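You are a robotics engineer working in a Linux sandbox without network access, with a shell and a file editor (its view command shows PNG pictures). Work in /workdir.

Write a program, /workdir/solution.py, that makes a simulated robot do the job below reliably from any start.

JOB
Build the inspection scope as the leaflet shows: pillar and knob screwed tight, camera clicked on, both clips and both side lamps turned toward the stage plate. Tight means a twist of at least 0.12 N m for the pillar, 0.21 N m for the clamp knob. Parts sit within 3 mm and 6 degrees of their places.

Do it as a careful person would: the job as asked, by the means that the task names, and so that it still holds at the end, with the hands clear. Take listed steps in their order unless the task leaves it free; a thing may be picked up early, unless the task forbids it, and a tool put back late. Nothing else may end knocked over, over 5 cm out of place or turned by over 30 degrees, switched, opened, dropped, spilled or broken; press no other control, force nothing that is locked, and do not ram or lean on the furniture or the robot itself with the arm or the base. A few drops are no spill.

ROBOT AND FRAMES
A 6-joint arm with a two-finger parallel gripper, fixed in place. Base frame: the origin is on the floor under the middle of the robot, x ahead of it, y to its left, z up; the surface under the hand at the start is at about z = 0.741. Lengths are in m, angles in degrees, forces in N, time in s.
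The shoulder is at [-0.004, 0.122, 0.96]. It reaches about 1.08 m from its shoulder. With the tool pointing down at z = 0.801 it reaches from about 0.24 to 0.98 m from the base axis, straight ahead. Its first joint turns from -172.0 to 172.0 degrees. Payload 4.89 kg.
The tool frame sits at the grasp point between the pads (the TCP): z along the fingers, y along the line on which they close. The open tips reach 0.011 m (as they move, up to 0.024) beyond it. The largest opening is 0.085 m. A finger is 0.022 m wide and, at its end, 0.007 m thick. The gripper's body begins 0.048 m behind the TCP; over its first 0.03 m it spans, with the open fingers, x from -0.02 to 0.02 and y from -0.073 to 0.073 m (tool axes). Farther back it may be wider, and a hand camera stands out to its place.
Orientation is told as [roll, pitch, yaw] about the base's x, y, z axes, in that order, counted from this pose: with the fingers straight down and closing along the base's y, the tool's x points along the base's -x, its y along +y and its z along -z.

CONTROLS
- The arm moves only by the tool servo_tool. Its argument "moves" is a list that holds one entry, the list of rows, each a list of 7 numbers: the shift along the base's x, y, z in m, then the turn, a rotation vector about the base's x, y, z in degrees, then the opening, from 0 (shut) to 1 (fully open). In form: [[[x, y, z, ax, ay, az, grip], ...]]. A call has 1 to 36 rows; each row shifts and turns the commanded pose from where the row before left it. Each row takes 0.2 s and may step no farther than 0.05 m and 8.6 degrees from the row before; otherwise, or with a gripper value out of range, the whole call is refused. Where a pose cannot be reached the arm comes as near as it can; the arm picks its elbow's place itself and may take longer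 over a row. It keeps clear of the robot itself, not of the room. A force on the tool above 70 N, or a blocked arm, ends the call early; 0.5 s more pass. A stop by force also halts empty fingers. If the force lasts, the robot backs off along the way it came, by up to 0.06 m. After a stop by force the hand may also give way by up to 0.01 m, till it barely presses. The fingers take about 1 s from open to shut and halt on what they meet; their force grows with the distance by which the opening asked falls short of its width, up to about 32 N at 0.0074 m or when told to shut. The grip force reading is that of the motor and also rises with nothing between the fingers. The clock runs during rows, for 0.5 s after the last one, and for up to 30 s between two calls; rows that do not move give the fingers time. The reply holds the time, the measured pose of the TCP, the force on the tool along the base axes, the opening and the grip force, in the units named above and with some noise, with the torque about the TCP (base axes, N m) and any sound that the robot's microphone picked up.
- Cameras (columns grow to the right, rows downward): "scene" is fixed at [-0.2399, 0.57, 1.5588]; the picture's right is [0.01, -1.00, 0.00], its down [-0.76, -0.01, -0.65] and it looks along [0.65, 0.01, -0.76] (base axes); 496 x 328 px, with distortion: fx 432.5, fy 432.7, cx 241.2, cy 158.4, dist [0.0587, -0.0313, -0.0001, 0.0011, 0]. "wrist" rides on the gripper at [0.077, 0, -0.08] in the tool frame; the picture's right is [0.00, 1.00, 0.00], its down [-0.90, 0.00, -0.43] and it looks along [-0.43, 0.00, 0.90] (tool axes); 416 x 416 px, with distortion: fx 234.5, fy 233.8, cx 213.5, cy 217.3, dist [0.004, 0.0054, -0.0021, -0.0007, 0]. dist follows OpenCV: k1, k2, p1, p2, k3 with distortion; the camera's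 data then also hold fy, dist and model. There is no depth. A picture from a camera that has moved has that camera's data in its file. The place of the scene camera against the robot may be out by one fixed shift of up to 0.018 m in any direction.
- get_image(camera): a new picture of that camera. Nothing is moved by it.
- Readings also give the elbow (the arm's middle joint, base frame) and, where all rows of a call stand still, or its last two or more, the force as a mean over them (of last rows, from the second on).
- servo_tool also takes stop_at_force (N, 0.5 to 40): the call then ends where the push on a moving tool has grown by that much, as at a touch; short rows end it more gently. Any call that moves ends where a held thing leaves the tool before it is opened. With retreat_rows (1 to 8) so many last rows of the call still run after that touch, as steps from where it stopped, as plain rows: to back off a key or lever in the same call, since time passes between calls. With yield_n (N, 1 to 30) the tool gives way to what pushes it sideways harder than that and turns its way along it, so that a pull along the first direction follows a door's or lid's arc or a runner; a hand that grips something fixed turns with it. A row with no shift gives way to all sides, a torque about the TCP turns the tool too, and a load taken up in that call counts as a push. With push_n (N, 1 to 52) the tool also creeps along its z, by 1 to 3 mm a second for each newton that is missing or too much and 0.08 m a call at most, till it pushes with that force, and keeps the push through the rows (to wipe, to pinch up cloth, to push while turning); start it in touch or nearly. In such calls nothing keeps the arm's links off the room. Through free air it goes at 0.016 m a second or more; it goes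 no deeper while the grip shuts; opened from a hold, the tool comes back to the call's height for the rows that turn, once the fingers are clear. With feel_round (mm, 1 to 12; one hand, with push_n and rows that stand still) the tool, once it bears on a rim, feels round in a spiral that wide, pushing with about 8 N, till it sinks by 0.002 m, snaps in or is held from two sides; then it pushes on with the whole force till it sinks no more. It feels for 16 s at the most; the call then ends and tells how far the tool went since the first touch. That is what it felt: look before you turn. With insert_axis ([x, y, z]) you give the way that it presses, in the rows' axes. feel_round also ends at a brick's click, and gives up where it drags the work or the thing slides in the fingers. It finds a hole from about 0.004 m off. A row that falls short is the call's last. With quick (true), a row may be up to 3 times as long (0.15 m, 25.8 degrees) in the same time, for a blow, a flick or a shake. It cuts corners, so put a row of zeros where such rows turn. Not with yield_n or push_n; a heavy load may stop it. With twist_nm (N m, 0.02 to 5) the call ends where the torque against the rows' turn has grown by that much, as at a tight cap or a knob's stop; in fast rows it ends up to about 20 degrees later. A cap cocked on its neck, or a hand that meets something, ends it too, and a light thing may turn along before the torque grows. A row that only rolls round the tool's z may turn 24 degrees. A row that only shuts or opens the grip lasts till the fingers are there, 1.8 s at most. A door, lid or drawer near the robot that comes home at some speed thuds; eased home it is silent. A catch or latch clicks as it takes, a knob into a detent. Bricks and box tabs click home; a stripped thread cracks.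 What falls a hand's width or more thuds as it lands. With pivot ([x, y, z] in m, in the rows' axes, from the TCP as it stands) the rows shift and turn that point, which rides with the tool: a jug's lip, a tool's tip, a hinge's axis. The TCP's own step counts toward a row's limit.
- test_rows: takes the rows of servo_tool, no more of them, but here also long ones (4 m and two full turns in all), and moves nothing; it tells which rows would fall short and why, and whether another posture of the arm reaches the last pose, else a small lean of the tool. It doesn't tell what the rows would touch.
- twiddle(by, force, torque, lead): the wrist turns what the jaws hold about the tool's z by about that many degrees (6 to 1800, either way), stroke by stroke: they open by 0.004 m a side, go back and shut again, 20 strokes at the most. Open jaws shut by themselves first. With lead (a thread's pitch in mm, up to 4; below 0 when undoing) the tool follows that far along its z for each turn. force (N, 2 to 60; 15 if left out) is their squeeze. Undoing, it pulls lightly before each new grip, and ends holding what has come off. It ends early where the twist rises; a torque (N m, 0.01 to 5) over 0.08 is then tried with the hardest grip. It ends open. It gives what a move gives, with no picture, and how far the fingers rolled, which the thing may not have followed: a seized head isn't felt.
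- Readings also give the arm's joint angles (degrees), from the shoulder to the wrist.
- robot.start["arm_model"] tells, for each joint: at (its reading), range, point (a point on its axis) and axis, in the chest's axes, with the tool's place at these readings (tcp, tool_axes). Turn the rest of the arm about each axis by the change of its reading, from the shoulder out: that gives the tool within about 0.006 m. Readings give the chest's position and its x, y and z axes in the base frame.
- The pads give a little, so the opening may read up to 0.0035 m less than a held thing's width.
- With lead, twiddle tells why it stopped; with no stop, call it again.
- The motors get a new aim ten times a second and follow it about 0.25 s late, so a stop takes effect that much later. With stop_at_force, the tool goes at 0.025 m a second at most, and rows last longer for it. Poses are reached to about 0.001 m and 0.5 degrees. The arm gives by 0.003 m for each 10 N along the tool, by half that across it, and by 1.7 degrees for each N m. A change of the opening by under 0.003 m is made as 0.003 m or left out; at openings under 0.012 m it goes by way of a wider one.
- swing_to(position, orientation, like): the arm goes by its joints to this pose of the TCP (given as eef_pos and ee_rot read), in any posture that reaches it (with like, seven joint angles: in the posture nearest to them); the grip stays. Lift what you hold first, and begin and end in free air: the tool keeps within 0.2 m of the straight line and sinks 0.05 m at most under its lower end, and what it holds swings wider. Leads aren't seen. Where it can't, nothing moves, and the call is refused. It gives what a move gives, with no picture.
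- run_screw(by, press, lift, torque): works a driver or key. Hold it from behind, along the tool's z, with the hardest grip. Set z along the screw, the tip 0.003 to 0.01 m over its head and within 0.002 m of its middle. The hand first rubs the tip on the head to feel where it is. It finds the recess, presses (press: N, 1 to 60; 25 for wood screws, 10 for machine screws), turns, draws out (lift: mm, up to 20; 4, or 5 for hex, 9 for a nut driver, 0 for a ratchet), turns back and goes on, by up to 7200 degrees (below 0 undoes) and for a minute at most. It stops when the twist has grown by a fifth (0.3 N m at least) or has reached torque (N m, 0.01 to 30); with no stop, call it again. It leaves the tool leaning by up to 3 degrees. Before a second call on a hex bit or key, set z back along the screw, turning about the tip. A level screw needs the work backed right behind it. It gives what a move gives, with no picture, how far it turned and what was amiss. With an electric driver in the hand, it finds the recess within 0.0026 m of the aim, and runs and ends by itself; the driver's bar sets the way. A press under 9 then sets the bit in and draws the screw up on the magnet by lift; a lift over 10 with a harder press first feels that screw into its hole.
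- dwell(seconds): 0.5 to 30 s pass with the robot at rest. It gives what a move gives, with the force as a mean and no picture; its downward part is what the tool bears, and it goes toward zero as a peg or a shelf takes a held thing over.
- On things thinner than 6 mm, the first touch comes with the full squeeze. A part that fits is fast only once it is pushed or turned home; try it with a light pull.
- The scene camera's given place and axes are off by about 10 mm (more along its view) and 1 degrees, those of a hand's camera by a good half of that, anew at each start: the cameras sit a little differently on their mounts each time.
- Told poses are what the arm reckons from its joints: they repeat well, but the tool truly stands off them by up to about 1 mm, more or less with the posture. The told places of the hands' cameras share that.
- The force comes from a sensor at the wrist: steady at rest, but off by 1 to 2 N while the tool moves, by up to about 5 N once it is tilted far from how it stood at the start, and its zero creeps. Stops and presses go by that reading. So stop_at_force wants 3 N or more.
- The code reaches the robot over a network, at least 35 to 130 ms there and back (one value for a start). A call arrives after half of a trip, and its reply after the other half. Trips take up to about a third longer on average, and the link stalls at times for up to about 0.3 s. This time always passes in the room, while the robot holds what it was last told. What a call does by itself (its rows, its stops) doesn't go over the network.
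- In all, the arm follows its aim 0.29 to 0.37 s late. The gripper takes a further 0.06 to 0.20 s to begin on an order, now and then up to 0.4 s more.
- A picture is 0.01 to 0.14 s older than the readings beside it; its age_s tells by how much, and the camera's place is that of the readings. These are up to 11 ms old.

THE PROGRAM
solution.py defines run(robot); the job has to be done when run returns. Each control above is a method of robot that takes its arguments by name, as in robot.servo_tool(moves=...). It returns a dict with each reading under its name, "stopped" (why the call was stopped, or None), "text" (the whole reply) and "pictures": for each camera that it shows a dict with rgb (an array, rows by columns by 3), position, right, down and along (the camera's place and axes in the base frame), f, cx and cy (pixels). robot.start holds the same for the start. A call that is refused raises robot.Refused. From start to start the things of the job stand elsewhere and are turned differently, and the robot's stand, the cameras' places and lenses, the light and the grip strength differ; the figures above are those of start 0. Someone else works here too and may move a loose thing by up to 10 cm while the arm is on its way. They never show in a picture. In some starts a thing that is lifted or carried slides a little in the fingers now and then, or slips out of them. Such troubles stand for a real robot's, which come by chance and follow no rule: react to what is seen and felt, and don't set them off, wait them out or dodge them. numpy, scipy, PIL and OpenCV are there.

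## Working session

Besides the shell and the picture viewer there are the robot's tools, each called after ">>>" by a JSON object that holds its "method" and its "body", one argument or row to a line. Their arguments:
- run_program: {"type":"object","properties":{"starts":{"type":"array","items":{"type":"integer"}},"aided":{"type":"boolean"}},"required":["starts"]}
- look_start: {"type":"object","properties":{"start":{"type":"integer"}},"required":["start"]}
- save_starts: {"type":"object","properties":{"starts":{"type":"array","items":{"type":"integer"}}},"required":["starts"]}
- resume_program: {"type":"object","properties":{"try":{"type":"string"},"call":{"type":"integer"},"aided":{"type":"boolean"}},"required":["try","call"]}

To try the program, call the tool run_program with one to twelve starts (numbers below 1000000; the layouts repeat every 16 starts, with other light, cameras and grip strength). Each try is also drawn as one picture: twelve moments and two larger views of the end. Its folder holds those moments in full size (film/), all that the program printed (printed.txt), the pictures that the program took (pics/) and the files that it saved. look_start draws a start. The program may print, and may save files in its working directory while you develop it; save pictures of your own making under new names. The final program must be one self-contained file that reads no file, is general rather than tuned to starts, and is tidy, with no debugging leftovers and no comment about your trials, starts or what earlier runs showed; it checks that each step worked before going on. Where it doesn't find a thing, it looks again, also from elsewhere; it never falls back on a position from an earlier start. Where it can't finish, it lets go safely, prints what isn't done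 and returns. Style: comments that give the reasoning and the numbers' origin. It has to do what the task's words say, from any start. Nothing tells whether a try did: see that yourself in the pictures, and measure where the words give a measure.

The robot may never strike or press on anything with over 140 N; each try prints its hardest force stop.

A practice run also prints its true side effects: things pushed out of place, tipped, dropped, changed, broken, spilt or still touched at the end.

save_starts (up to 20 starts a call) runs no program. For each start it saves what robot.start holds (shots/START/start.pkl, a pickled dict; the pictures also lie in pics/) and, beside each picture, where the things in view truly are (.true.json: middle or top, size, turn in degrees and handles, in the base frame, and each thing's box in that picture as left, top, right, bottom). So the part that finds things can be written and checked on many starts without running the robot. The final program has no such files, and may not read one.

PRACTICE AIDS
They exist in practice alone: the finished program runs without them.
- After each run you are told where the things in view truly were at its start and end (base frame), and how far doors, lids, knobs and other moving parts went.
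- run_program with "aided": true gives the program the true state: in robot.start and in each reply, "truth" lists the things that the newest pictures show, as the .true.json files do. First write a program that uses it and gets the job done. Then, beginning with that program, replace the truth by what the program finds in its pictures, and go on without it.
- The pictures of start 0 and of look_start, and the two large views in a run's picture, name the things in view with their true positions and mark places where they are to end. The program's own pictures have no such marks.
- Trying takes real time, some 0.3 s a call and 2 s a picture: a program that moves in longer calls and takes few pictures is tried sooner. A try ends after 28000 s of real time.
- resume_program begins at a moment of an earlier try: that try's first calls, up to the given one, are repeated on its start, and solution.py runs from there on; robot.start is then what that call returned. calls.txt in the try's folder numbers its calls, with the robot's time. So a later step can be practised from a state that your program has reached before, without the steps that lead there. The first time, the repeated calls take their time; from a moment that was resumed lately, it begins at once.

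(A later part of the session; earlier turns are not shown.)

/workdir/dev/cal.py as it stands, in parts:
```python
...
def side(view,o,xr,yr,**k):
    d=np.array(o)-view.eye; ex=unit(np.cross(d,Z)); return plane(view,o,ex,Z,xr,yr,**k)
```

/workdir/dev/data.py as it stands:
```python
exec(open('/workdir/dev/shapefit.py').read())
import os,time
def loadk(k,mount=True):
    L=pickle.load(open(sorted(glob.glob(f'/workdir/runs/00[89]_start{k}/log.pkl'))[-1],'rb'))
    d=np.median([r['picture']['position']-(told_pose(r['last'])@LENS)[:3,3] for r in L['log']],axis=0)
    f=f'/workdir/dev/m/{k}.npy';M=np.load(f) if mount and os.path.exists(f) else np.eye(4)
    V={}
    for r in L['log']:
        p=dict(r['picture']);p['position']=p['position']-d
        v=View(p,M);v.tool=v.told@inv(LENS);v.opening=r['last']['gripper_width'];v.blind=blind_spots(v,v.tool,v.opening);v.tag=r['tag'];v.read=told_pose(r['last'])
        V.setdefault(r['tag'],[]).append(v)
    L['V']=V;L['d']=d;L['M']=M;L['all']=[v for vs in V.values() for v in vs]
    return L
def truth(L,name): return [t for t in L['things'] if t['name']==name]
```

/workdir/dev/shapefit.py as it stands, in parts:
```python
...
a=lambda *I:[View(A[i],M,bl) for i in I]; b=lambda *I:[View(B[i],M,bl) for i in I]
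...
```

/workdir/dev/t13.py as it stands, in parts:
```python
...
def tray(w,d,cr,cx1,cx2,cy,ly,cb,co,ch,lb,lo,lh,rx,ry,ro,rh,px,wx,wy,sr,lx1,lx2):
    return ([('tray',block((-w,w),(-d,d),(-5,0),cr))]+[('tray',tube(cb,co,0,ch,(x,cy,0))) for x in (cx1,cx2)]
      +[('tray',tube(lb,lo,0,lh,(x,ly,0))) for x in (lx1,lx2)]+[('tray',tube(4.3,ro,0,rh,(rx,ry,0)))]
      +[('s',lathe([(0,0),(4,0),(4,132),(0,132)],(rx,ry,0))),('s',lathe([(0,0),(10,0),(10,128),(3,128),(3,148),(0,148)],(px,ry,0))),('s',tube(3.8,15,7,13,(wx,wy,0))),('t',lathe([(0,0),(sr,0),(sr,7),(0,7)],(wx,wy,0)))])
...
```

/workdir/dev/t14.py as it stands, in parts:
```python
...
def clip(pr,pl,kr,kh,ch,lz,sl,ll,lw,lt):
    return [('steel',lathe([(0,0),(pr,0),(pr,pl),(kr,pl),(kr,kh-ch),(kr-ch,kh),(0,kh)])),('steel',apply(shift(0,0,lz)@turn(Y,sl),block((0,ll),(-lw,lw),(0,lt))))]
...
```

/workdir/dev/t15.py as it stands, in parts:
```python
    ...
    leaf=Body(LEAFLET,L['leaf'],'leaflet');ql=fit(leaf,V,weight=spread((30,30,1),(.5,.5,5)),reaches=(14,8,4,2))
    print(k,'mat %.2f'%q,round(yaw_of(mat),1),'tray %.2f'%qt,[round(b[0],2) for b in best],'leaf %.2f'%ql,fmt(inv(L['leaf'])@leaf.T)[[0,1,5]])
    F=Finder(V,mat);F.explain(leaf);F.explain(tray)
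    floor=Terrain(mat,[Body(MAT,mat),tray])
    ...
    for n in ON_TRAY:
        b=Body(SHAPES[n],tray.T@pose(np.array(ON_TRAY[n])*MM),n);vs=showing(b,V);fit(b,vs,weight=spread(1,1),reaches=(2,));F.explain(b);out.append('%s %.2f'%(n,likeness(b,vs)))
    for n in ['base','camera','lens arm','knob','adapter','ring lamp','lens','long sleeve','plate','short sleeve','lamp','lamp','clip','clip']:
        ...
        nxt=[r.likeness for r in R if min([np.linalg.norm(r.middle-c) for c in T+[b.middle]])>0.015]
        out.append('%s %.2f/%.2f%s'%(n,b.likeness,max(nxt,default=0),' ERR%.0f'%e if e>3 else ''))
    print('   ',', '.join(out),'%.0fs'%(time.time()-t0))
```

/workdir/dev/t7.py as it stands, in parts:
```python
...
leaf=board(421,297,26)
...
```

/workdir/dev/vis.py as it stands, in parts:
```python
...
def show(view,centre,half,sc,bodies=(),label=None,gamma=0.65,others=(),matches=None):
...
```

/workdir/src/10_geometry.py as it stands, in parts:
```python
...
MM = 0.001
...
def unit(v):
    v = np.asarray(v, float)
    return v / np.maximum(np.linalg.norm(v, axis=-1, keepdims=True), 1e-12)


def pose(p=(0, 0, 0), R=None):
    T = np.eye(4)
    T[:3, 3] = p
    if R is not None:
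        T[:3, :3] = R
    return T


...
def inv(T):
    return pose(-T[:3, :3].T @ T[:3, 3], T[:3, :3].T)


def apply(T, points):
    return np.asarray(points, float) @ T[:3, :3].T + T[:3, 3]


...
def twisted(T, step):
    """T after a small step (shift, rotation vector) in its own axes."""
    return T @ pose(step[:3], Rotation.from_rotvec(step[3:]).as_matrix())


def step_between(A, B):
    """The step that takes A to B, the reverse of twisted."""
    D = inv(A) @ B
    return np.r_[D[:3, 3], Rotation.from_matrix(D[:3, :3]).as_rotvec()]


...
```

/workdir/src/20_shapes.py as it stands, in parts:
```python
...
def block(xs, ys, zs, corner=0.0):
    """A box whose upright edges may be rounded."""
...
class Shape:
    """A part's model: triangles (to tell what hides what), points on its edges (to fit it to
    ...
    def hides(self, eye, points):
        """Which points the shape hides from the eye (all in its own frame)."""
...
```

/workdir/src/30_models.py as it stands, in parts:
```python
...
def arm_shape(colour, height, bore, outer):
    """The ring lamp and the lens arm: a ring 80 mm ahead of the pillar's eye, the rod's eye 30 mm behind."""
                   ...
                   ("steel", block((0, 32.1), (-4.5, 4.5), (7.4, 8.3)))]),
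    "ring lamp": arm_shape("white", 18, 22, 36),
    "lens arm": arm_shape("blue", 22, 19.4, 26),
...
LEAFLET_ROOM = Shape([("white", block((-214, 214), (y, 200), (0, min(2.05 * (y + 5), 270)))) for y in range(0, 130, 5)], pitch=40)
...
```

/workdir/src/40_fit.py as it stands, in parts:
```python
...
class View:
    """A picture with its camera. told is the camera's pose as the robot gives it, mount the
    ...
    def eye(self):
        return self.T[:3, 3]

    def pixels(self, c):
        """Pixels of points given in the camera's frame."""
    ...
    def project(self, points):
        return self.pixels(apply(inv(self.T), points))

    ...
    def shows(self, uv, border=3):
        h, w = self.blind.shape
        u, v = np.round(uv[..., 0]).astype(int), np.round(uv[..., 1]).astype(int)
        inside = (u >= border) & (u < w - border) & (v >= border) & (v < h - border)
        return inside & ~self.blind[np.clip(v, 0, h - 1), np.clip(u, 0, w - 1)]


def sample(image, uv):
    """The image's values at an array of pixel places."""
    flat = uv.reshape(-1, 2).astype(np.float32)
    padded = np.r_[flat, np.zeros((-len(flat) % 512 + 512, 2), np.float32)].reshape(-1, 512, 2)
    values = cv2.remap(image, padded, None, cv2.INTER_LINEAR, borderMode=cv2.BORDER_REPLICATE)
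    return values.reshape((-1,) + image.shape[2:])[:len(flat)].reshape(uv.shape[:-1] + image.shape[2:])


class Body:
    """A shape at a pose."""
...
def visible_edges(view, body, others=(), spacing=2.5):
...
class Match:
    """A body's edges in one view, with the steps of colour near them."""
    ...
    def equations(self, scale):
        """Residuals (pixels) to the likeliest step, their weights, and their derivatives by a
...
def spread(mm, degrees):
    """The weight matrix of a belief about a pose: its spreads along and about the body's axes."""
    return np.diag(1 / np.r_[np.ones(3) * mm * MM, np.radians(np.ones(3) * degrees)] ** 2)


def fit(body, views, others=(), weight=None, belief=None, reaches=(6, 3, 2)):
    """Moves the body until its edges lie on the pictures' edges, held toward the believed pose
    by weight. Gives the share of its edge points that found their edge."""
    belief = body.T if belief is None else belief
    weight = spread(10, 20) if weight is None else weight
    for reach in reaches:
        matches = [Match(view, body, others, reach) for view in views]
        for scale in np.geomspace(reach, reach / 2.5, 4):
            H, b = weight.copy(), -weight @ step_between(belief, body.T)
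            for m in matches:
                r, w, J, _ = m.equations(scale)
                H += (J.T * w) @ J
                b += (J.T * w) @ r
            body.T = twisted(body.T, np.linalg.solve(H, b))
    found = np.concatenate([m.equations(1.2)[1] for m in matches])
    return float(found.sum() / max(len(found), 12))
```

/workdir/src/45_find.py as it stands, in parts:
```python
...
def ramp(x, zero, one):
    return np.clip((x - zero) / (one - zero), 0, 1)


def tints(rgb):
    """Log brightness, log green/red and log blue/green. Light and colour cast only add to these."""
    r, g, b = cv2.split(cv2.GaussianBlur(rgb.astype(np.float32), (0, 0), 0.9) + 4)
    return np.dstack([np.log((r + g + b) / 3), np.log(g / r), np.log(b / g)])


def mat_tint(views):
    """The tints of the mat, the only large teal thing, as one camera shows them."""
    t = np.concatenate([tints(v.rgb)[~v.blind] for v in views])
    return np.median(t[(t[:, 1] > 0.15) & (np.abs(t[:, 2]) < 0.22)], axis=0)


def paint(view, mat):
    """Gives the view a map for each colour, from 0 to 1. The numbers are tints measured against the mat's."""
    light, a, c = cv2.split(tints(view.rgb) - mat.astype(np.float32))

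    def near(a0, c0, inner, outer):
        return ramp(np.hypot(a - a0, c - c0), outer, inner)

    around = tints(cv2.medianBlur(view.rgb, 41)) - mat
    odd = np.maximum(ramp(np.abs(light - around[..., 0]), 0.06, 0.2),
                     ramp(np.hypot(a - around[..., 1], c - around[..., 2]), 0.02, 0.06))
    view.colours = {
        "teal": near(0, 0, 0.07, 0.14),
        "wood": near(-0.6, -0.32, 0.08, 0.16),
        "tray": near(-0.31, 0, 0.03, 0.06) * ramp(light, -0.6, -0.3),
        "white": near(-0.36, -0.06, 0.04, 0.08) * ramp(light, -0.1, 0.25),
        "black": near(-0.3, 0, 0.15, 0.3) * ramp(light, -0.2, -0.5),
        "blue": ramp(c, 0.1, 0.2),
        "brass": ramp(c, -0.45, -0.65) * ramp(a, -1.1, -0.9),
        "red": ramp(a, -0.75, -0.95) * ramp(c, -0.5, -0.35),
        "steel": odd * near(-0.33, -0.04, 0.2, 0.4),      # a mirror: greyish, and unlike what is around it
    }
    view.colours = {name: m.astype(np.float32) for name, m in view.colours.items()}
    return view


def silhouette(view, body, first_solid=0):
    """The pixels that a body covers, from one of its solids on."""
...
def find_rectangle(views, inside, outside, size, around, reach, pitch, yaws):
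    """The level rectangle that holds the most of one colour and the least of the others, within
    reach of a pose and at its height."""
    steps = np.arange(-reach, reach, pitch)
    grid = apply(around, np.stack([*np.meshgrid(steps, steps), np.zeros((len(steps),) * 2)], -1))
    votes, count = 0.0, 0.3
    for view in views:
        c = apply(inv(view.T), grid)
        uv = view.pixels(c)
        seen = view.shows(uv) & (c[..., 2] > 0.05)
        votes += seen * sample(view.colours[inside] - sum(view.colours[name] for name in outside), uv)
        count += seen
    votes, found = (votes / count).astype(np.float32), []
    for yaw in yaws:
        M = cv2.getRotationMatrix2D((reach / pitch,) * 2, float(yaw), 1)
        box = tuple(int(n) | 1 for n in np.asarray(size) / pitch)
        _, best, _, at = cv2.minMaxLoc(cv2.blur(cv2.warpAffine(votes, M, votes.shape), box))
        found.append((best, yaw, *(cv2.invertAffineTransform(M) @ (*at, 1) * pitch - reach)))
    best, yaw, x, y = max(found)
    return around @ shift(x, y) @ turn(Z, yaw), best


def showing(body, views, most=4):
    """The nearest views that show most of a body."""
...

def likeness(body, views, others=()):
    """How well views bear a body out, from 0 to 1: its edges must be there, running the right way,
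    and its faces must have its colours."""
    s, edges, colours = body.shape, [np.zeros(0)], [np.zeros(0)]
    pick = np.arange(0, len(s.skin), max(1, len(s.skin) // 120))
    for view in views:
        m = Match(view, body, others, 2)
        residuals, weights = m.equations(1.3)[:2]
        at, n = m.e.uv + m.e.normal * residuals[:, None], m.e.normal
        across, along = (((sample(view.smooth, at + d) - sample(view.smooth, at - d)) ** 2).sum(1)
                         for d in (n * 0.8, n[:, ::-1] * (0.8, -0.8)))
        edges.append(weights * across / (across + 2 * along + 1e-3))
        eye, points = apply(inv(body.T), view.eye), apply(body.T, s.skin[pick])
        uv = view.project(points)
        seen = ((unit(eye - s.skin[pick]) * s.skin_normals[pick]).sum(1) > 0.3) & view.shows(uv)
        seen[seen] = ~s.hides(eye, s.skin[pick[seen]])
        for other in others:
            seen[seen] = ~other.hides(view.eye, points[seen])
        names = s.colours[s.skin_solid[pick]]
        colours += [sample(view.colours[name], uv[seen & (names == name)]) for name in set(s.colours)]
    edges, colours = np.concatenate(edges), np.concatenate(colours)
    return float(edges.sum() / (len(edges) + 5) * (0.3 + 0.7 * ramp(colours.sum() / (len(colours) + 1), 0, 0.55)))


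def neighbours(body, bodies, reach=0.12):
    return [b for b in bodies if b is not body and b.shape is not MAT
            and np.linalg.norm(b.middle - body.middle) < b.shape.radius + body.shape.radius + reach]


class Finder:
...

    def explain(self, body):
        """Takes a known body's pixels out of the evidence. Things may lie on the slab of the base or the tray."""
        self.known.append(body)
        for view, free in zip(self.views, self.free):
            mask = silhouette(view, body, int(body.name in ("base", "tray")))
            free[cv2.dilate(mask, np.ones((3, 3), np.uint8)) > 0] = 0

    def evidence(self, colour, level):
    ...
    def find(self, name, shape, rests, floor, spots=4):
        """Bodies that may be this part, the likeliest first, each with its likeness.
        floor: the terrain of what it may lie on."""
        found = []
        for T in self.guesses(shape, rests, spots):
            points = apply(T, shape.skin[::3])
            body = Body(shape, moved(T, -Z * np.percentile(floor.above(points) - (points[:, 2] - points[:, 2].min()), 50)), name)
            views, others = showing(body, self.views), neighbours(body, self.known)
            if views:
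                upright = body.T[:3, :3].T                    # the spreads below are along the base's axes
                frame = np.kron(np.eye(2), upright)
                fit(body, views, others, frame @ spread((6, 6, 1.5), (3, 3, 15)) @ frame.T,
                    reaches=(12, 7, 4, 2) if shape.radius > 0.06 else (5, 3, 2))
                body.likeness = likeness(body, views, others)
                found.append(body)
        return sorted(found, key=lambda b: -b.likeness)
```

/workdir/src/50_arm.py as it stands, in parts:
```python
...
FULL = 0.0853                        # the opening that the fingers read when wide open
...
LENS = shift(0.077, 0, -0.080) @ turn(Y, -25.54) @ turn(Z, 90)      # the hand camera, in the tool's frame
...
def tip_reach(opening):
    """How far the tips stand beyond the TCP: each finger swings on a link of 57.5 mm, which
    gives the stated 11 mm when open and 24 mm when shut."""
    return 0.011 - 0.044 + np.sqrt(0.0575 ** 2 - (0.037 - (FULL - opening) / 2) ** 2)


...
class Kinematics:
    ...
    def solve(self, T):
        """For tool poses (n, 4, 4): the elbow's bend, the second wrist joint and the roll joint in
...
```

```bash
cd /workdir && python - <<'E'
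import re
s=open('src/45_find.py').read()
s=s.replace("cv2.minMaxLoc(cv2.blur(cv2.warpAffine(votes, M, votes.shape), box))","cv2.minMaxLoc(cv2.blur(cv2.warpAffine(votes, M, votes.shape), box, borderType=cv2.BORDER_CONSTANT))")
s=s.replace('''        "black": near''','''        "lit": np.maximum(near(-0.36, -0.06, 0.04, 0.08) * ramp(light, -0.3, 0), near(-0.45, -0.56, 0.12, 0.22)),
        "black": near''')
s=s.replace('''            free[cv2.dilate(mask, np.ones((3, 3), np.uint8)) > 0] = 0
''','''            free[cv2.dilate(mask, np.ones((3, 3), np.uint8)) > 0] = 0
''')
open('src/45_find.py','w').write(s)
s=open('src/30_models.py').read()
s=s.replace('arm_shape("white", 18','arm_shape("lit", 18')
open('src/30_models.py','w').write(s)
E
cat > dev/t17.py <<'E'
exec(open('/workdir/dev/data.py').read())
def pads_shape():
    h,tip=FULL/2/MM,tip_reach(FULL)/MM
    return Shape([("black",block((-11,11),ys,(tip-37.5,tip))) for ys in ((h,h+6.6),(-h-6.6,-h))])
PADS=pads_shape()
def pad_view(views):
    v0=views[0]
    rgb=np.percentile([v.rgb for v in views],75,axis=0)
    return View(dict(rgb=rgb,position=LENS[:3,3],right=LENS[:3,0],down=LENS[:3,1],along=LENS[:3,2],f=v0.focal[0],fy=v0.focal[1],cx=v0.centre[0]+.5,cy=v0.centre[1]+.5,dist=v0.dist))
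def first_mount(view):
    body=Body(PADS,np.eye(4));e=visible_edges(view,body)
    keep=e.outline&(PADS.points[e.index,2]>-0.012)
    c,n=apply(inv(view.T),PADS.points[e.index[keep]]),e.normal[keep]
    grey=np.log(view.smooth.mean(2)+10)
    steps=np.stack(np.meshgrid(*[np.arange(-20,20.1,1)*MM]*3),-1).reshape(-1,1,3)
    uv=view.pixels(c[::2]-steps);n=n[::2]
    score=np.clip(sample(grey,uv+1.5*n)-sample(grey,uv-1.5*n),-.2,.6).mean(1)
    return pose(steps[score.argmax(),0]),score.max()
if __name__=='__main__':
  ims=[]
  for k in range(16):
    L=loadk(k);pv=pad_view(L['V']['survey']);M,q=first_mount(pv);pv.T=pv.told@M
    print(k,fmt(M)[:3],round(q,2),fmt(L['M']))
    if k in (6,8): ims.append(show(pv,np.array([0,0,0.]),150,1.8,[Body(PADS,np.eye(4))])[120:420])
  cv2.imwrite('v/a.png',np.hstack(ims))
E
OMP_NUM_THREADS=1 python dev/t17.py
```

```text
0 [0. 3. 4.] 0.42 [ 0.31  3.38  4.18 -0.31  0.04  0.5 ]
1 [-1.  0. -4.] 0.4 [-1.    1.03 -5.3   0.33 -0.14 -0.45]
2 [ -1. -11.  -8.] 0.39 [-1.34 -8.81 -9.56  0.43  0.11  0.2 ]
3 [ 3. -4. -2.] 0.42 [ 3.64 -2.32 -3.03  0.28 -0.09  0.15]
4 [  0.  -2. -12.] 0.42 [  0.01  -0.17 -14.     0.1   -0.09  -0.22]
5 [-4.  1.  7.] 0.37 [-3.54  0.07  6.83 -0.26  0.03 -0.14]
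6 [ -5.  -5. -10.] 0.39 [-4.89 -5.59 -9.9  -0.65 -0.23 -0.34]
7 [-3. -4.  1.] 0.37 [-2.59 -2.69 -1.04 -0.13 -0.4  -0.08]
8 [ 0. -9.  0.] 0.42 [ 0.31 -7.21 -1.13  0.26 -0.27 -0.02]
9 [-1. -5. -4.] 0.4 [-0.35 -2.74 -5.13  0.36 -0.4  -0.46]
10 [0. 4. 8.] 0.39 [ 0.31  4.73  6.99 -0.02 -0.19 -0.36]
11 [  7. -10.  13.] 0.38 [ 6.12 -8.18 12.61  0.36  0.36  0.08]
12 [ 6. -3. -2.] 0.42 [ 5.67 -2.98 -2.15 -0.69  0.12 -0.05]
13 [ 7.  0. 10.] 0.37 [ 7.4  -0.98 10.75 -0.34 -0.34 -0.34]
14 [-3. -5.  2.] 0.38 [-2.3  -4.45  2.25 -0.09 -0.21  0.16]
15 [-3. -1.  9.] 0.36 [-2.42 -1.8   8.36 -0.28 -0.32 -0.09]
```

```bash
cd /workdir && python - <<'E'
s=open('src/40_fit.py').read()
i=s.index('def fit(body')
s=s[:i]+'''def belief_about(T, axes, mm, degrees):
    """The same for spreads along and about other axes (a rotation in the base frame)."""
    frame = np.kron(np.eye(2), T[:3, :3].T @ axes)
    return frame @ spread(mm, degrees) @ frame.T


def fit(body, views, others=(), weight=None, belief=None, reaches=(6, 3, 2), riders=()):
    """Moves the body, and the riders with it, until their edges lie on the pictures' edges, held
    toward the believed pose by weight. Gives the share of the edge points that found their edge."""
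    belief = body.T if belief is None else belief
    weight = spread(10, 20) if weight is None else weight
    group = [body, *riders]
    seats = [inv(body.T) @ b.T for b in group]
    # A step of the body, as the step that it gives to a rider.
    carry = [np.block([[S[:3, :3].T, S[:3, :3].T @ np.cross(S[:3, 3], np.eye(3))], [np.zeros((3, 3)), S[:3, :3].T]])
             for S in seats]
    for reach in reaches:
        matches = [(Match(view, b, [*others, *(o for o in group if o is not b)], reach), A)
                   for view in views for b, A in zip(group, carry)]
        for scale in np.geomspace(reach, reach / 2.5, 4):
            H, g = weight.copy(), -weight @ step_between(belief, body.T)
            for m, A in matches:
                r, w, J, _ = m.equations(scale)
                H += ((J @ A).T * w) @ J @ A
                g += ((J @ A).T * w) @ r
            T = twisted(body.T, np.linalg.solve(H, g))
            for b, S in zip(group, seats):
                b.T = T @ S
    found = np.concatenate([np.zeros(0)] + [m.equations(1.2)[1] for m, _ in matches])
    return float(found.sum() / max(len(found), 12))
'''
open('src/40_fit.py','w').write(s)
s=open('src/45_find.py').read()
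s=s.replace('''                upright = body.T[:3, :3].T                    # the spreads below are along the base's axes
                frame = np.kron(np.eye(2), upright)
                fit(body, views, others, frame @ spread((6, 6, 1.5), (3, 3, 15)) @ frame.T,''','''                fit(body, views, others, belief_about(body.T, np.eye(3), (6, 6, 1.5), (3, 3, 15)),''')
s=s.replace('''        for view, free in zip(self.views, self.free):
            mask = silhouette(view, body, int(body.name in ("base", "tray")))
            free[cv2.dilate(mask, np.ones((3, 3), np.uint8)) > 0] = 0
''','''        for view, free in zip(self.views, self.free):
            mask = silhouette(view, body, int(slab))
            free[cv2.dilate(mask, np.ones((3, 3), np.uint8)) > 0] = 0
''').replace('''    def explain(self, body):
        """Takes a known body's pixels out of the evidence. Things may lie on the slab of the base or the tray."""
        self.known.append(body)''','''    def explain(self, body, slab=False):
        """Takes a known body's pixels out of the evidence, but for a slab that things may lie on."""
        self.known.append(body)''')
open('src/45_find.py','w').write(s)
s=open('dev/t15.py').read()
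s=s.replace("F.explain(tray)","F.explain(tray,True)").replace("print('   ',","cv2.imwrite(f'v/c{k}.png',np.hstack(ims));print('   ',").replace("    out=[]","    out=[];ims=[]")
s=s.replace("        b=R[0];","""        if n=='clip' and not ims:
            for r in R:
                if len(ims)<6 and not any(np.linalg.norm(r.middle-q.middle)<.015 for q in R[:R.index(r)]): ims.append(show(showing(r,V)[0],r.middle,32,2.5,[r],'%.2f%s'%(r.likeness,'T' if min([np.linalg.norm(r.middle-c) for c in T],default=1)<.012 else '')))
            while len(ims)<6: ims.append(np.zeros((160,160,3),np.uint8))
        b=R[0];""")
open('dev/t15.py','w').write(s)
E
export OMP_NUM_THREADS=1; (python dev/t15.py 0 1 2 3 4 5 6 7 > /tmp/a.txt &  python dev/t15.py 8 9 10 11 12 13 14 15 >/tmp/b.txt; wait); cat /tmp/a.txt /tmp/b.txt | sed 's/pillar.*base/base/'; python -c "
import cv2,numpy as np
cv2.imwrite('v/a.png',np.vstack([cv2.imread(f'v/c{k}.png') for k in (0,1,2,3,10,14)]))"
```

```text
0 mat 0.47 -45.0 tray 0.86 [0.74, 0.58] leaf 0.58 [  4.67 -29.25   1.02]
    base 0.65/0.24, camera 0.68/0.00, lens arm 0.75/0.15, knob 0.53/0.10, adapter 0.61/0.00, ring lamp 0.60/0.20, lens 0.65/0.14, long sleeve 0.74/0.24, plate 0.80/0.15, short sleeve 0.75/0.14, lamp 0.60/0.18, lamp 0.40/0.14, clip 0.52/0.47, clip 0.47/0.37 ERR168 10s
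1 mat 0.46 -45.0 tray 0.83 [0.67, 0.51] leaf 0.66 [-15.14   7.82  -0.04]
    base 0.63/0.24, camera 0.68/0.14, lens arm 0.74/0.14, knob 0.52/0.00, adapter 0.63/0.16, ring lamp 0.69/0.19, lens 0.65/0.13, long sleeve 0.53/0.24, plate 0.80/0.09, short sleeve 0.67/0.17, lamp 0.57/0.18, lamp 0.49/0.34, clip 0.45/0.43 ERR247, clip 0.44/0.43 10s
2 mat 0.48 -45.0 tray 0.88 [0.66, 0.53] leaf 0.84 [-3.67  7.92 -2.  ]
    base 0.56/0.20, camera 0.74/0.09, lens arm 0.68/0.12, knob 0.45/0.00, adapter 0.33/0.13, ring lamp 0.60/0.13, lens 0.60/0.11, long sleeve 0.34/0.23, plate 0.76/0.09, short sleeve 0.61/0.04, lamp 0.59/0.34, lamp 0.53/0.34 ERR3, clip 0.40/0.40 ERR193, clip 0.40/0.38 ERR164 9s
3 mat 0.49 -45.0 tray 0.86 [0.7, 0.57] leaf 0.87 [-12.01  -2.72   1.07]
    base 0.65/0.23, camera 0.76/0.15, lens arm 0.70/0.11, knob 0.58/0.00, adapter 0.58/0.15, ring lamp 0.72/0.08, lens 0.65/0.07, long sleeve 0.71/0.10, plate 0.82/0.07, short sleeve 0.75/0.03, lamp 0.55/0.40, lamp 0.40/0.27 ERR25, clip 0.64/0.41, clip 0.39/0.39 ERR81 9s
4 mat 0.46 -45.0 tray 0.83 [0.7, 0.55] leaf 0.56 [-1.09 17.75 -1.51]
    base 0.63/0.15, camera 0.71/0.14, lens arm 0.70/0.12, knob 0.55/0.09, adapter 0.58/0.51, ring lamp 0.64/0.12, lens 0.64/0.12, long sleeve 0.68/0.39, plate 0.72/0.11, short sleeve 0.72/0.07, lamp 0.59/0.25, lamp 0.54/0.25 ERR4, clip 0.65/0.42, clip 0.44/0.42 9s
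5 mat 0.47 -45.0 tray 0.85 [0.72, 0.55] leaf 0.85 [ -8.67 -25.94   0.82]
    base 0.65/0.19, camera 0.78/0.14, lens arm 0.69/0.17, knob 0.53/0.00, adapter 0.56/0.07, ring lamp 0.68/0.20, lens 0.64/0.23, long sleeve 0.75/0.28, plate 0.74/0.11, short sleeve 0.76/0.08, lamp 0.67/0.47, lamp 0.47/0.36, clip 0.71/0.43, clip 0.43/0.43 8s
6 mat 0.48 -45.0 tray 0.86 [0.72, 0.6] leaf 0.23 [ -7.96 -10.24  -0.57]
    base 0.62/0.22, camera 0.76/0.09, lens arm 0.70/0.14, knob 0.57/0.10, adapter 0.65/0.23, ring lamp 0.69/0.21, lens 0.61/0.15, long sleeve 0.66/0.25, plate 0.76/0.16, short sleeve 0.41/0.14, lamp 0.61/0.41, lamp 0.42/0.37, clip 0.71/0.42, clip 0.45/0.42 9s
7 mat 0.49 -90.0 tray 0.84 [0.72, 0.56] leaf 0.56 [ 9.83 14.25  0.21]
    base 0.67/0.24, camera 0.75/0.00, lens arm 0.76/0.16, knob 0.63/0.09, adapter 0.55/0.28, ring lamp 0.74/0.13, lens 0.66/0.15, long sleeve 0.71/0.22, plate 0.85/0.09, short sleeve 0.75/0.05, lamp 0.64/0.16, lamp 0.58/0.16, clip 0.73/0.42, clip 0.65/0.42 10s
8 mat 0.48 -45.0 tray 0.86 [0.73, 0.58] leaf 0.46 [-9.23 -5.41 -2.46]
    base 0.66/0.24, camera 0.65/0.20, lens arm 0.77/0.44, knob 0.58/0.00, adapter 0.63/0.14, ring lamp 0.66/0.13, lens 0.61/0.11, long sleeve 0.74/0.29, plate 0.82/0.09, short sleeve 0.71/0.06, lamp 0.63/0.40, lamp 0.59/0.40, clip 0.69/0.43, clip 0.45/0.43 10s
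9 mat 0.48 -45.0 tray 0.83 [0.63, 0.51] leaf 0.19 [  1.67 -19.83   2.69]
    base 0.57/0.19, camera 0.71/0.12, lens arm 0.65/0.14, knob 0.56/0.00, adapter 0.56/0.13, ring lamp 0.69/0.20, lens 0.40/0.16 ERR7, long sleeve 0.67/0.22, plate 0.76/0.10, short sleeve 0.66/0.07, lamp 0.39/0.07, lamp 0.36/0.07, clip 0.61/0.39, clip 0.60/0.48 9s
10 mat 0.45 -45.0 tray 0.85 [0.69, 0.55] leaf 0.44 [-14.62  -4.36   1.41]
    base 0.60/0.24, camera 0.70/0.09, lens arm 0.69/0.12, knob 0.56/0.04, adapter 0.63/0.16, ring lamp 0.69/0.15, lens 0.61/0.13, long sleeve 0.66/0.23, plate 0.77/0.14, short sleeve 0.68/0.11, lamp 0.58/0.33, lamp 0.53/0.33, clip 0.64/0.47, clip 0.47/0.44 ERR134 10s
11 mat 0.44 -45.0 tray 0.85 [0.62, 0.49] leaf 0.78 [-6.84 19.77 -0.16]
    base 0.55/0.22, camera 0.51/0.10, lens arm 0.67/0.15, knob 0.47/0.07, adapter 0.44/0.11, ring lamp 0.59/0.08, lens 0.56/0.10, long sleeve 0.57/0.22, plate 0.63/0.13, short sleeve 0.60/0.08, lamp 0.57/0.14, lamp 0.48/0.14, clip 0.60/0.39, clip 0.60/0.39 9s
12 mat 0.46 -45.0 tray 0.83 [0.7, 0.57] leaf 0.87 [ 5.24  0.09 -0.88]
    base 0.60/0.21, camera 0.71/0.14, lens arm 0.69/0.15, knob 0.50/0.00, adapter 0.53/0.07, ring lamp 0.69/0.11, lens 0.30/0.08, long sleeve 0.67/0.20, plate 0.76/0.09, short sleeve 0.62/0.15, lamp 0.59/0.11, lamp 0.38/0.11, clip 0.65/0.41, clip 0.41/0.39 ERR269 8s
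13 mat 0.47 -45.0 tray 0.77 [0.75, 0.57] leaf 0.66 [ 4.34 -1.91 -1.61]
    base 0.68/0.22, camera 0.75/0.13, lens arm 0.77/0.11, knob 0.64/0.01, adapter 0.52/0.13, ring lamp 0.76/0.11, lens 0.64/0.16, long sleeve 0.76/0.28, plate 0.83/0.15, short sleeve 0.76/0.08, lamp 0.61/0.41, lamp 0.57/0.41, clip 0.70/0.54, clip 0.68/0.54 10s
14 mat 0.49 -45.0 tray 0.84 [0.72, 0.56] leaf 0.88 [ 1.34  5.75 -1.26]
    base 0.65/0.16, camera 0.73/0.12, lens arm 0.72/0.12, knob 0.59/0.00, adapter 0.62/0.12, ring lamp 0.73/0.11, lens 0.65/0.12, long sleeve 0.73/0.25, plate 0.78/0.12, short sleeve 0.71/0.11, lamp 0.63/0.29, lamp 0.63/0.12, clip 0.64/0.43, clip 0.43/0.43 ERR47 10s
15 mat 0.47 -45.0 tray 0.79 [0.72, 0.58] leaf 0.58 [ -1.06 -11.6   -0.97]
    base 0.64/0.23, camera 0.67/0.00, lens arm 0.72/0.14, knob 0.49/0.09, adapter 0.59/0.14, ring lamp 0.72/0.16, lens 0.63/0.12, long sleeve 0.78/0.24, plate 0.14/0.13 ERR249, short sleeve 0.64/0.10, lamp 0.65/0.13, lamp 0.59/0.14, clip 0.56/0.41, clip 0.41/0.41 ERR46 10s
```

View /workdir/v/a.png

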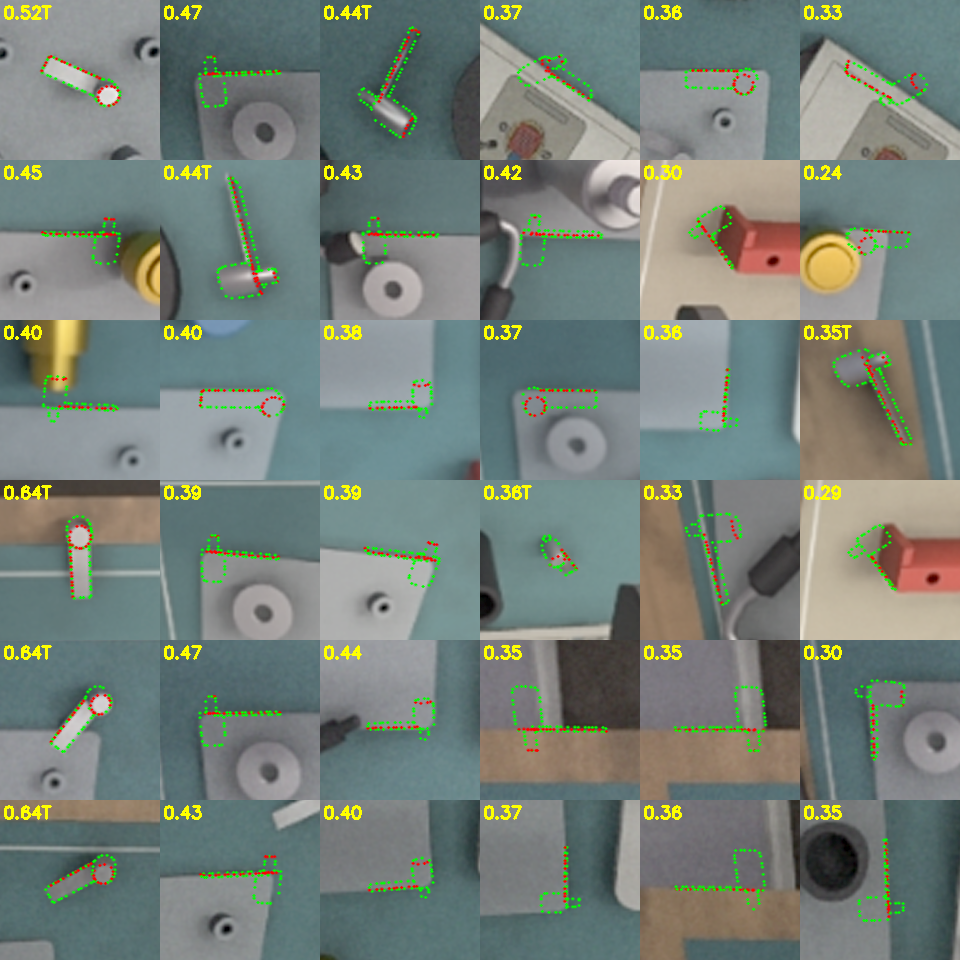

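```bash
cd /workdir && python - <<'E'
s=open('src/45_find.py').read()
a=s.index('    around = tints(');b=s.index('    view.colours = {\n')
s=s[:a]+'''    # How unlike its surroundings a pixel is. At the border of two large things it is like one side.
    around = np.pad(tints(cv2.medianBlur(view.rgb, 31)) - mat, ((20, 20), (20, 20), (0, 0)), "edge")
    odd, (h, w) = 1.0, light.shape
    for i, j in ((0, 20), (40, 20), (20, 0), (20, 40), (6, 6), (6, 34), (34, 6), (34, 34)):
        l0, a0, c0 = np.moveaxis(around[i:i + h, j:j + w], 2, 0)
        odd = np.minimum(odd, np.maximum(ramp(np.abs(light - l0), 0.04, 0.16), ramp(np.hypot(a - a0, c - c0), 0.02, 0.06)))
'''+s[b:]
a=s.index('def likeness');b=s.index('def neighbours')
s=s[:a]+'''def likeness(body, views, others=()):
    """How well views bear a body out, from 0 to 1: each of its solids must have its edges, running
    the right way and not borrowed from the others, and its faces must have its colours."""
    s, colours = body.shape, [np.zeros(0)]
    found, sought = np.zeros(len(s.colours)), np.zeros(len(s.colours))
    pick = np.arange(0, len(s.skin), max(1, len(s.skin) // 120))
    for view in views:
        m = Match(view, body, others, 2)
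        residuals, weights = m.equations(1.3)[:2]
        at, n = m.e.uv + m.e.normal * residuals[:, None], m.e.normal
        across, along = (((sample(view.smooth, at + d) - sample(view.smooth, at - d)) ** 2).sum(1)
                         for d in (n * 0.8, n[:, ::-1] * (0.8, -0.8)))
        np.add.at(found, s.solid[m.e.index], weights * across / (across + 2 * along + 1e-3))
        np.add.at(sought, s.solid[m.e.index], 1)
        eye, points = apply(inv(body.T), view.eye), apply(body.T, s.skin[pick])
        uv = view.project(points)
        seen = ((unit(eye - s.skin[pick]) * s.skin_normals[pick]).sum(1) > 0.3) & view.shows(uv)
        seen[seen] = ~s.hides(eye, s.skin[pick[seen]])
        for other in others:
            seen[seen] = ~other.hides(view.eye, points[seen])
        names = s.colours[s.skin_solid[pick]]
        colours += [sample(view.colours[name], uv[seen & (names == name)]) for name in set(s.colours)]
    colours, shares = np.concatenate(colours), np.sqrt(sought)
    edges = np.exp(shares @ np.log(found / (sought + 3) + 0.02) / shares.sum()) if sought.any() else 0.0
    return float(edges * (0.2 + 0.8 * ramp(colours.sum() / (len(colours) + 1), 0, 0.55)))


'''.replace(" and not borrowed from the others","")+s[b:]
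open('src/45_find.py','w').write(s)
s=open('dev/t15.py').read()
s=s.replace("    print(k,'mat","    print(k,[(t['name'][-5:],np.round(apply(inv(mat),t['centre'])[:2],2).tolist(),round(t['tilt'])) for t in L['things'] if 'clip' in t['name'] or k==15 and 'plate' in t['name']]);(k,'mat")
s=s.replace("out.append('%s %.2f/%.2f%s'","(n in('clip','lamp') or e>3 or b.likeness<.45 or max(nxt,default=0)>.3) and out.append('%s %.2f/%.2f%s'")
open('dev/t15.py','w').write(s)
E
export OMP_NUM_THREADS=1; (python dev/t15.py 0 1 2 3 4 5 6 7 > /tmp/a.txt &  python dev/t15.py 8 9 10 11 12 13 14 15 >/tmp/b.txt; wait); cat /tmp/a.txt /tmp/b.txt | sed 's/pillar.*washer//'; python -c "
import cv2,numpy as np
cv2.imwrite('v/a.png',np.vstack([cv2.imread(f'v/c{k}.png') for k in (0,1,2,3,10,14)]))"
```

```text
0 [(' clip', [-0.05, -0.25], 90), (' clip', [0.17, -0.22], 14)]
     0.61, lamp 0.60/0.19, lamp 0.42/0.13, clip 0.54/0.51, clip 0.51/0.36 ERR116 10s
1 [(' clip', [0.37, -0.1], 90), (' clip', [-0.22, -0.2], 90)]
     0.66, lamp 0.58/0.19, lamp 0.50/0.28, clip 0.43/0.37, clip 0.37/0.30 ERR209 11s
2 [(' clip', [0.4, -0.16], 90), (' clip', [-0.02, -0.31], 14)]
     0.62, adapter 0.35/0.14, long sleeve 0.36/0.25, lamp 0.59/0.30, lamp 0.55/0.30 ERR3, clip 0.63/0.49, clip 0.49/0.37 ERR210 9s
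3 [(' clip', [0.27, -0.31], 11), (' clip', [0.03, 0.09], 14)]
     0.61, lamp 0.56/0.30, lamp 0.34/0.30 ERR3, clip 0.65/0.35, clip 0.38/0.35 9s
4 [(' clip', [0.1, -0.07], 6), (' clip', [-0.13, -0.18], 111)]
     0.56, adapter 0.60/0.55, long sleeve 0.70/0.41, lamp 0.60/0.00, lamp 0.53/0.24 ERR4, clip 0.65/0.43, clip 0.47/0.43 ERR299 9s
5 [(' clip', [0.29, -0.29], 14), (' clip', [0.34, -0.15], 14)]
     0.59, lamp 0.67/0.31, lamp 0.47/0.24, clip 0.72/0.46, clip 0.46/0.41 ERR443 10s
6 [(' clip', [0.08, 0.04], 14), (' clip', [0.4, -0.1], 14)]
     0.63, short sleeve 0.43/0.16, lamp 0.62/0.32, lamp 0.43/0.24, clip 0.71/0.39, clip 0.46/0.39 10s
7 [(' clip', [0.11, -0.3], 14), (' clip', [0.05, -0.24], 14)]
     0.69, lamp 0.61/0.07, lamp 0.58/0.17, clip 0.73/0.43, clip 0.65/0.43 10s
8 [(' clip', [0.01, -0.24], 14), (' clip', [0.15, -0.15], 14)]
     0.60, long sleeve 0.76/0.31, lamp 0.63/0.31, lamp 0.59/0.31, clip 0.70/0.35, clip 0.46/0.38 10s
9 [(' clip', [-0.01, -0.3], 15), (' clip', [0.2, -0.28], 14)]
     0.52, lens 0.42/0.12 ERR7, lamp 0.40/0.07, lamp 0.37/0.07, clip 0.62/0.38, clip 0.60/0.38 9s
10 [(' clip', [0.22, -0.32], 18), (' clip', [0.12, -0.27], 5)]
     0.64, lamp 0.58/0.29, lamp 0.55/0.29, clip 0.65/0.33, clip 0.63/0.29 10s
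11 [(' clip', [0.25, -0.28], 14), (' clip', [0.29, 0.1], 14)]
     0.50, lamp 0.58/0.14, lamp 0.48/0.20, clip 0.60/0.30, clip 0.37/0.32 ERR202 9s
12 [(' clip', [0.38, -0.3], 14), (' clip', [-0.06, -0.19], 14)]
     0.55, lens 0.31/0.07, lamp 0.59/0.08, lamp 0.39/0.09, clip 0.66/0.34, clip 0.54/0.34 9s
13 [(' clip', [0.06, -0.26], 14), (' clip', [0.18, -0.29], 14)]
     0.63, long sleeve 0.78/0.30, lamp 0.61/0.25, lamp 0.58/0.25, clip 0.71/0.31, clip 0.67/0.31 11s
14 [(' clip', [0.12, -0.29], 14), (' clip', [-0.07, -0.33], 90)]
     0.58, lamp 0.63/0.22, lamp 0.63/0.24, clip 0.64/0.46, clip 0.36/0.28 ERR498 12s
15 [('plate', [-0.3, -0.19], 0), (' clip', [0.38, -0.03], 18), (' clip', [0.29, -0.29], 14)]
     0.63, plate 0.16/0.16 ERR249, lamp 0.66/0.17, lamp 0.59/0.17, clip 0.57/0.45, clip 0.39/0.37 12s
```

```bash
cd /workdir && python -c "
import cv2,numpy as np
cv2.imwrite('v/a.png',np.vstack([np.hstack([cv2.imread(f'v/c{k}.png')[:,:480] for k in ks]) for ks in ((0,1),(2,4),(5,14),(11,15))]))"; cat > dev/t18.py <<'E'
exec(open('/workdir/dev/data.py').read())
L=loadk(15);V=L['V']['survey'];c=np.array(truth(L,'stage plate')[0]['centre'])
ims=[show(v,c,64,2.5)[::1] for v in V if v.shows(v.project(c[None]))[0]][:3]
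A=cv2.imread('v/a.png');r=np.hstack(ims);B=np.zeros((320,960,3),np.uint8);B[:,:r.shape[1]]=r;cv2.imwrite('v/a.png',np.vstack([A,B]))
E
python dev/t18.py
```

```text
(no output)
```

View /workdir/v/a.png

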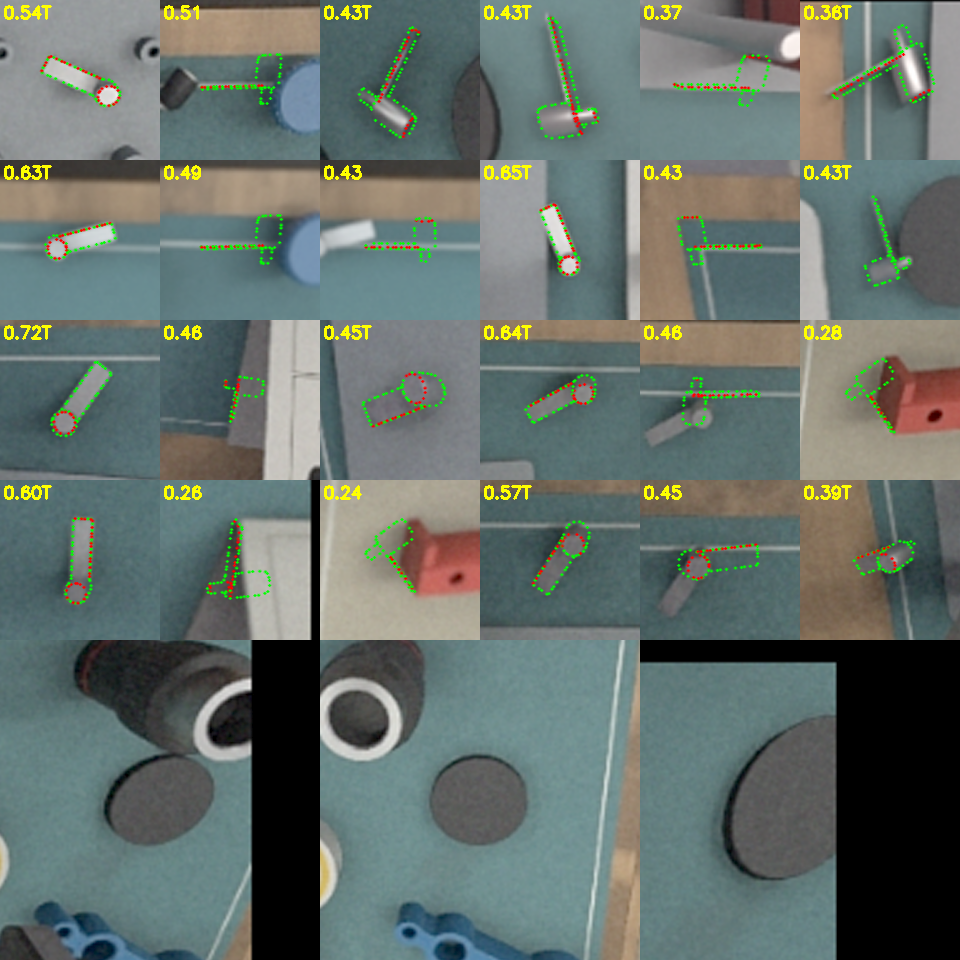

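```bash
cd /workdir && python - <<'E'
s=open('src/45_find.py').read()
s=s.replace('''    # How unlike its''','''    teal = cv2.resize(near(0, 0, 0.07, 0.14) * ~view.blind, None, None, 1 / 8, 1 / 8, cv2.INTER_AREA)
    lit, share = (cv2.GaussianBlur(m, (0, 0), 6) for m in (teal * cv2.resize(light, teal.shape[::-1]), teal))
    shade = light - cv2.resize(lit / (share + 0.02), light.shape[::-1])      # against the mat nearby

    # How unlike its''')
s=s.replace('''"black": near(-0.3, 0, 0.15, 0.3) * ramp(light, -0.2, -0.5),''','''"black": near(-0.3, 0, 0.15, 0.3) * ramp(shade, -0.15, -0.45),''')
a=s.index('def likeness');b=s.index('def neighbours')
s=s[:a]+'''def likeness(body, views, others=()):
    """How well views bear a body out, from 0 to 1: each of its solids must have its edges, running
    the right way, and its colour."""
    s = body.shape
    edges, colours = np.zeros((2, 2, len(s.colours)))         # for each solid: found, and sought
    pick = np.arange(0, len(s.skin), max(1, len(s.skin) // 150))
    for view in views:
        m = Match(view, body, others, 2)
        residuals, weights = m.equations(1.3)[:2]
        at, n = m.e.uv + m.e.normal * residuals[:, None], m.e.normal
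        across, along = (((sample(view.smooth, at + d) - sample(view.smooth, at - d)) ** 2).sum(1)
                         for d in (n * 0.8, n[:, ::-1] * (0.8, -0.8)))
        np.add.at(edges[0], s.solid[m.e.index], weights * across / (across + 2 * along + 1e-3))
        np.add.at(edges[1], s.solid[m.e.index], 1)
        eye, points = apply(inv(body.T), view.eye), apply(body.T, s.skin[pick])
        uv = view.project(points)
        seen = ((unit(eye - s.skin[pick]) * s.skin_normals[pick]).sum(1) > 0.3) & view.shows(uv)
        seen[seen] = ~s.hides(eye, s.skin[pick[seen]])
        for other in others:
            seen[seen] = ~other.hides(view.eye, points[seen])
        for k, name in enumerate(s.colours):
            values = sample(view.colours[name], uv[seen & (s.skin_solid[pick] == k)])
            colours[:, k] += values.sum(), len(values)
    if not edges[1].any():
        return 0.0
    scores = (edges[0] / (edges[1] + 3) + 0.02) * (0.15 + 0.85 * ramp((colours[0] + 0.4) / (colours[1] + 1), 0, 0.5))
    return float(np.exp(np.average(np.log(scores), weights=np.sqrt(edges[1]))))


'''+s[b:]
open('src/45_find.py','w').write(s)
s=open('dev/t15.py').read()
s=s.replace("print(k,[(t","(k,[(t").replace("print('   ',","print(k,").replace("F.explain(leaf);","F.explain(Body(LEAFLET_ROOM,leaf.T));")
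s=s.replace("fit(b,vs,weight=spread(1,1),reaches=(2,));F.explain(b);out.append('%s %.2f'%(n,likeness(b,vs)))","fit(b,vs,weight=spread(1,1),reaches=(2,));F.explain(b);out.append('%.2f'%(likeness(b,vs)))")
open('dev/t15.py','w').write(s)
E
export OMP_NUM_THREADS=1; (python dev/t15.py 0 1 2 3 4 5 6 7 > /tmp/a.txt &  python dev/t15.py 8 9 10 11 12 13 14 15 >/tmp/b.txt; wait); cat /tmp/a.txt /tmp/b.txt
```

```text
0 0.51, 0.45, 0.61, lamp 0.60/0.09, lamp 0.42/0.13, clip 0.54/0.51, clip 0.51/0.35 ERR116 11s
1 0.50, 0.55, 0.66, lamp 0.58/0.19, lamp 0.50/0.16, clip 0.43/0.37, clip 0.37/0.30 ERR209 12s
2 0.41, 0.40, 0.62, adapter 0.35/0.15, lamp 0.55/0.17 ERR3, lamp 0.53/0.09, clip 0.63/0.49, clip 0.49/0.37 ERR210 11s
3 0.55, 0.51, 0.61, lamp 0.56/0.11, lamp 0.34/0.15 ERR3, clip 0.65/0.35, clip 0.38/0.35 12s
4 0.41, 0.41, 0.56, adapter 0.60/0.55, lamp 0.60/0.09, lamp 0.53/0.10 ERR4, clip 0.65/0.43, clip 0.47/0.43 ERR299 11s
5 0.50, 0.44, 0.59, long sleeve 0.77/0.30, lamp 0.67/0.09, lamp 0.47/0.15, clip 0.72/0.27, clip 0.45/0.37 11s
6 0.45, 0.45, 0.63, short sleeve 0.43/0.16, lamp 0.62/0.14, lamp 0.43/0.14, clip 0.71/0.39, clip 0.46/0.39 11s
7 0.52, 0.55, 0.69, adapter 0.58/0.31, lamp 0.61/0.06, lamp 0.58/0.17, clip 0.73/0.43, clip 0.65/0.43 9s
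8 0.49, 0.46, 0.60, long sleeve 0.76/0.31, lamp 0.63/0.17, lamp 0.59/0.17, clip 0.70/0.35, clip 0.46/0.39 12s
9 0.44, 0.42, 0.53, lens 0.42/0.15 ERR7, lamp 0.40/0.10, lamp 0.37/0.10, clip 0.62/0.38, clip 0.60/0.38 11s
10 0.52, 0.45, 0.64, lamp 0.58/0.16, lamp 0.55/0.16, clip 0.65/0.33, clip 0.63/0.29 14s
11 0.37, 0.36, 0.51, lamp 0.58/0.10, lamp 0.48/0.12, clip 0.60/0.37, clip 0.60/0.37 12s
12 0.46, 0.47, 0.58, lens 0.31/0.07, lamp 0.39/0.07, lamp 0.32/0.07 ERR3, clip 0.66/0.34, clip 0.54/0.37 10s
13 0.52, 0.54, 0.63, long sleeve 0.78/0.30, lamp 0.64/0.20, lamp 0.58/0.20, clip 0.71/0.29, clip 0.67/0.31 12s
14 0.41, 0.50, 0.58, lamp 0.63/0.12, lamp 0.63/0.13, clip 0.64/0.46, clip 0.26/0.24 ERR477 12s
15 0.45, 0.49, 0.63, lamp 0.66/0.14, lamp 0.59/0.14, clip 0.57/0.45, clip 0.39/0.37 11s
```

```bash
cd /workdir && cat > dev/t18.py <<'E'
exec(open('/workdir/dev/data.py').read())
L=loadk(0);V=L['V']['survey'];ref=mat_tint(V);ims=[]
for v in V[1:3]:
    paint(v,ref);ims.append(np.hstack([v.rgb[60:300,:,::-1],cv2.cvtColor((v.colours['steel'][60:300]*255).astype(np.uint8),cv2.COLOR_GRAY2BGR)]))
cv2.imwrite('v/a.png',np.vstack(ims))
E
python dev/t18.py
```

```text
(no output)
```

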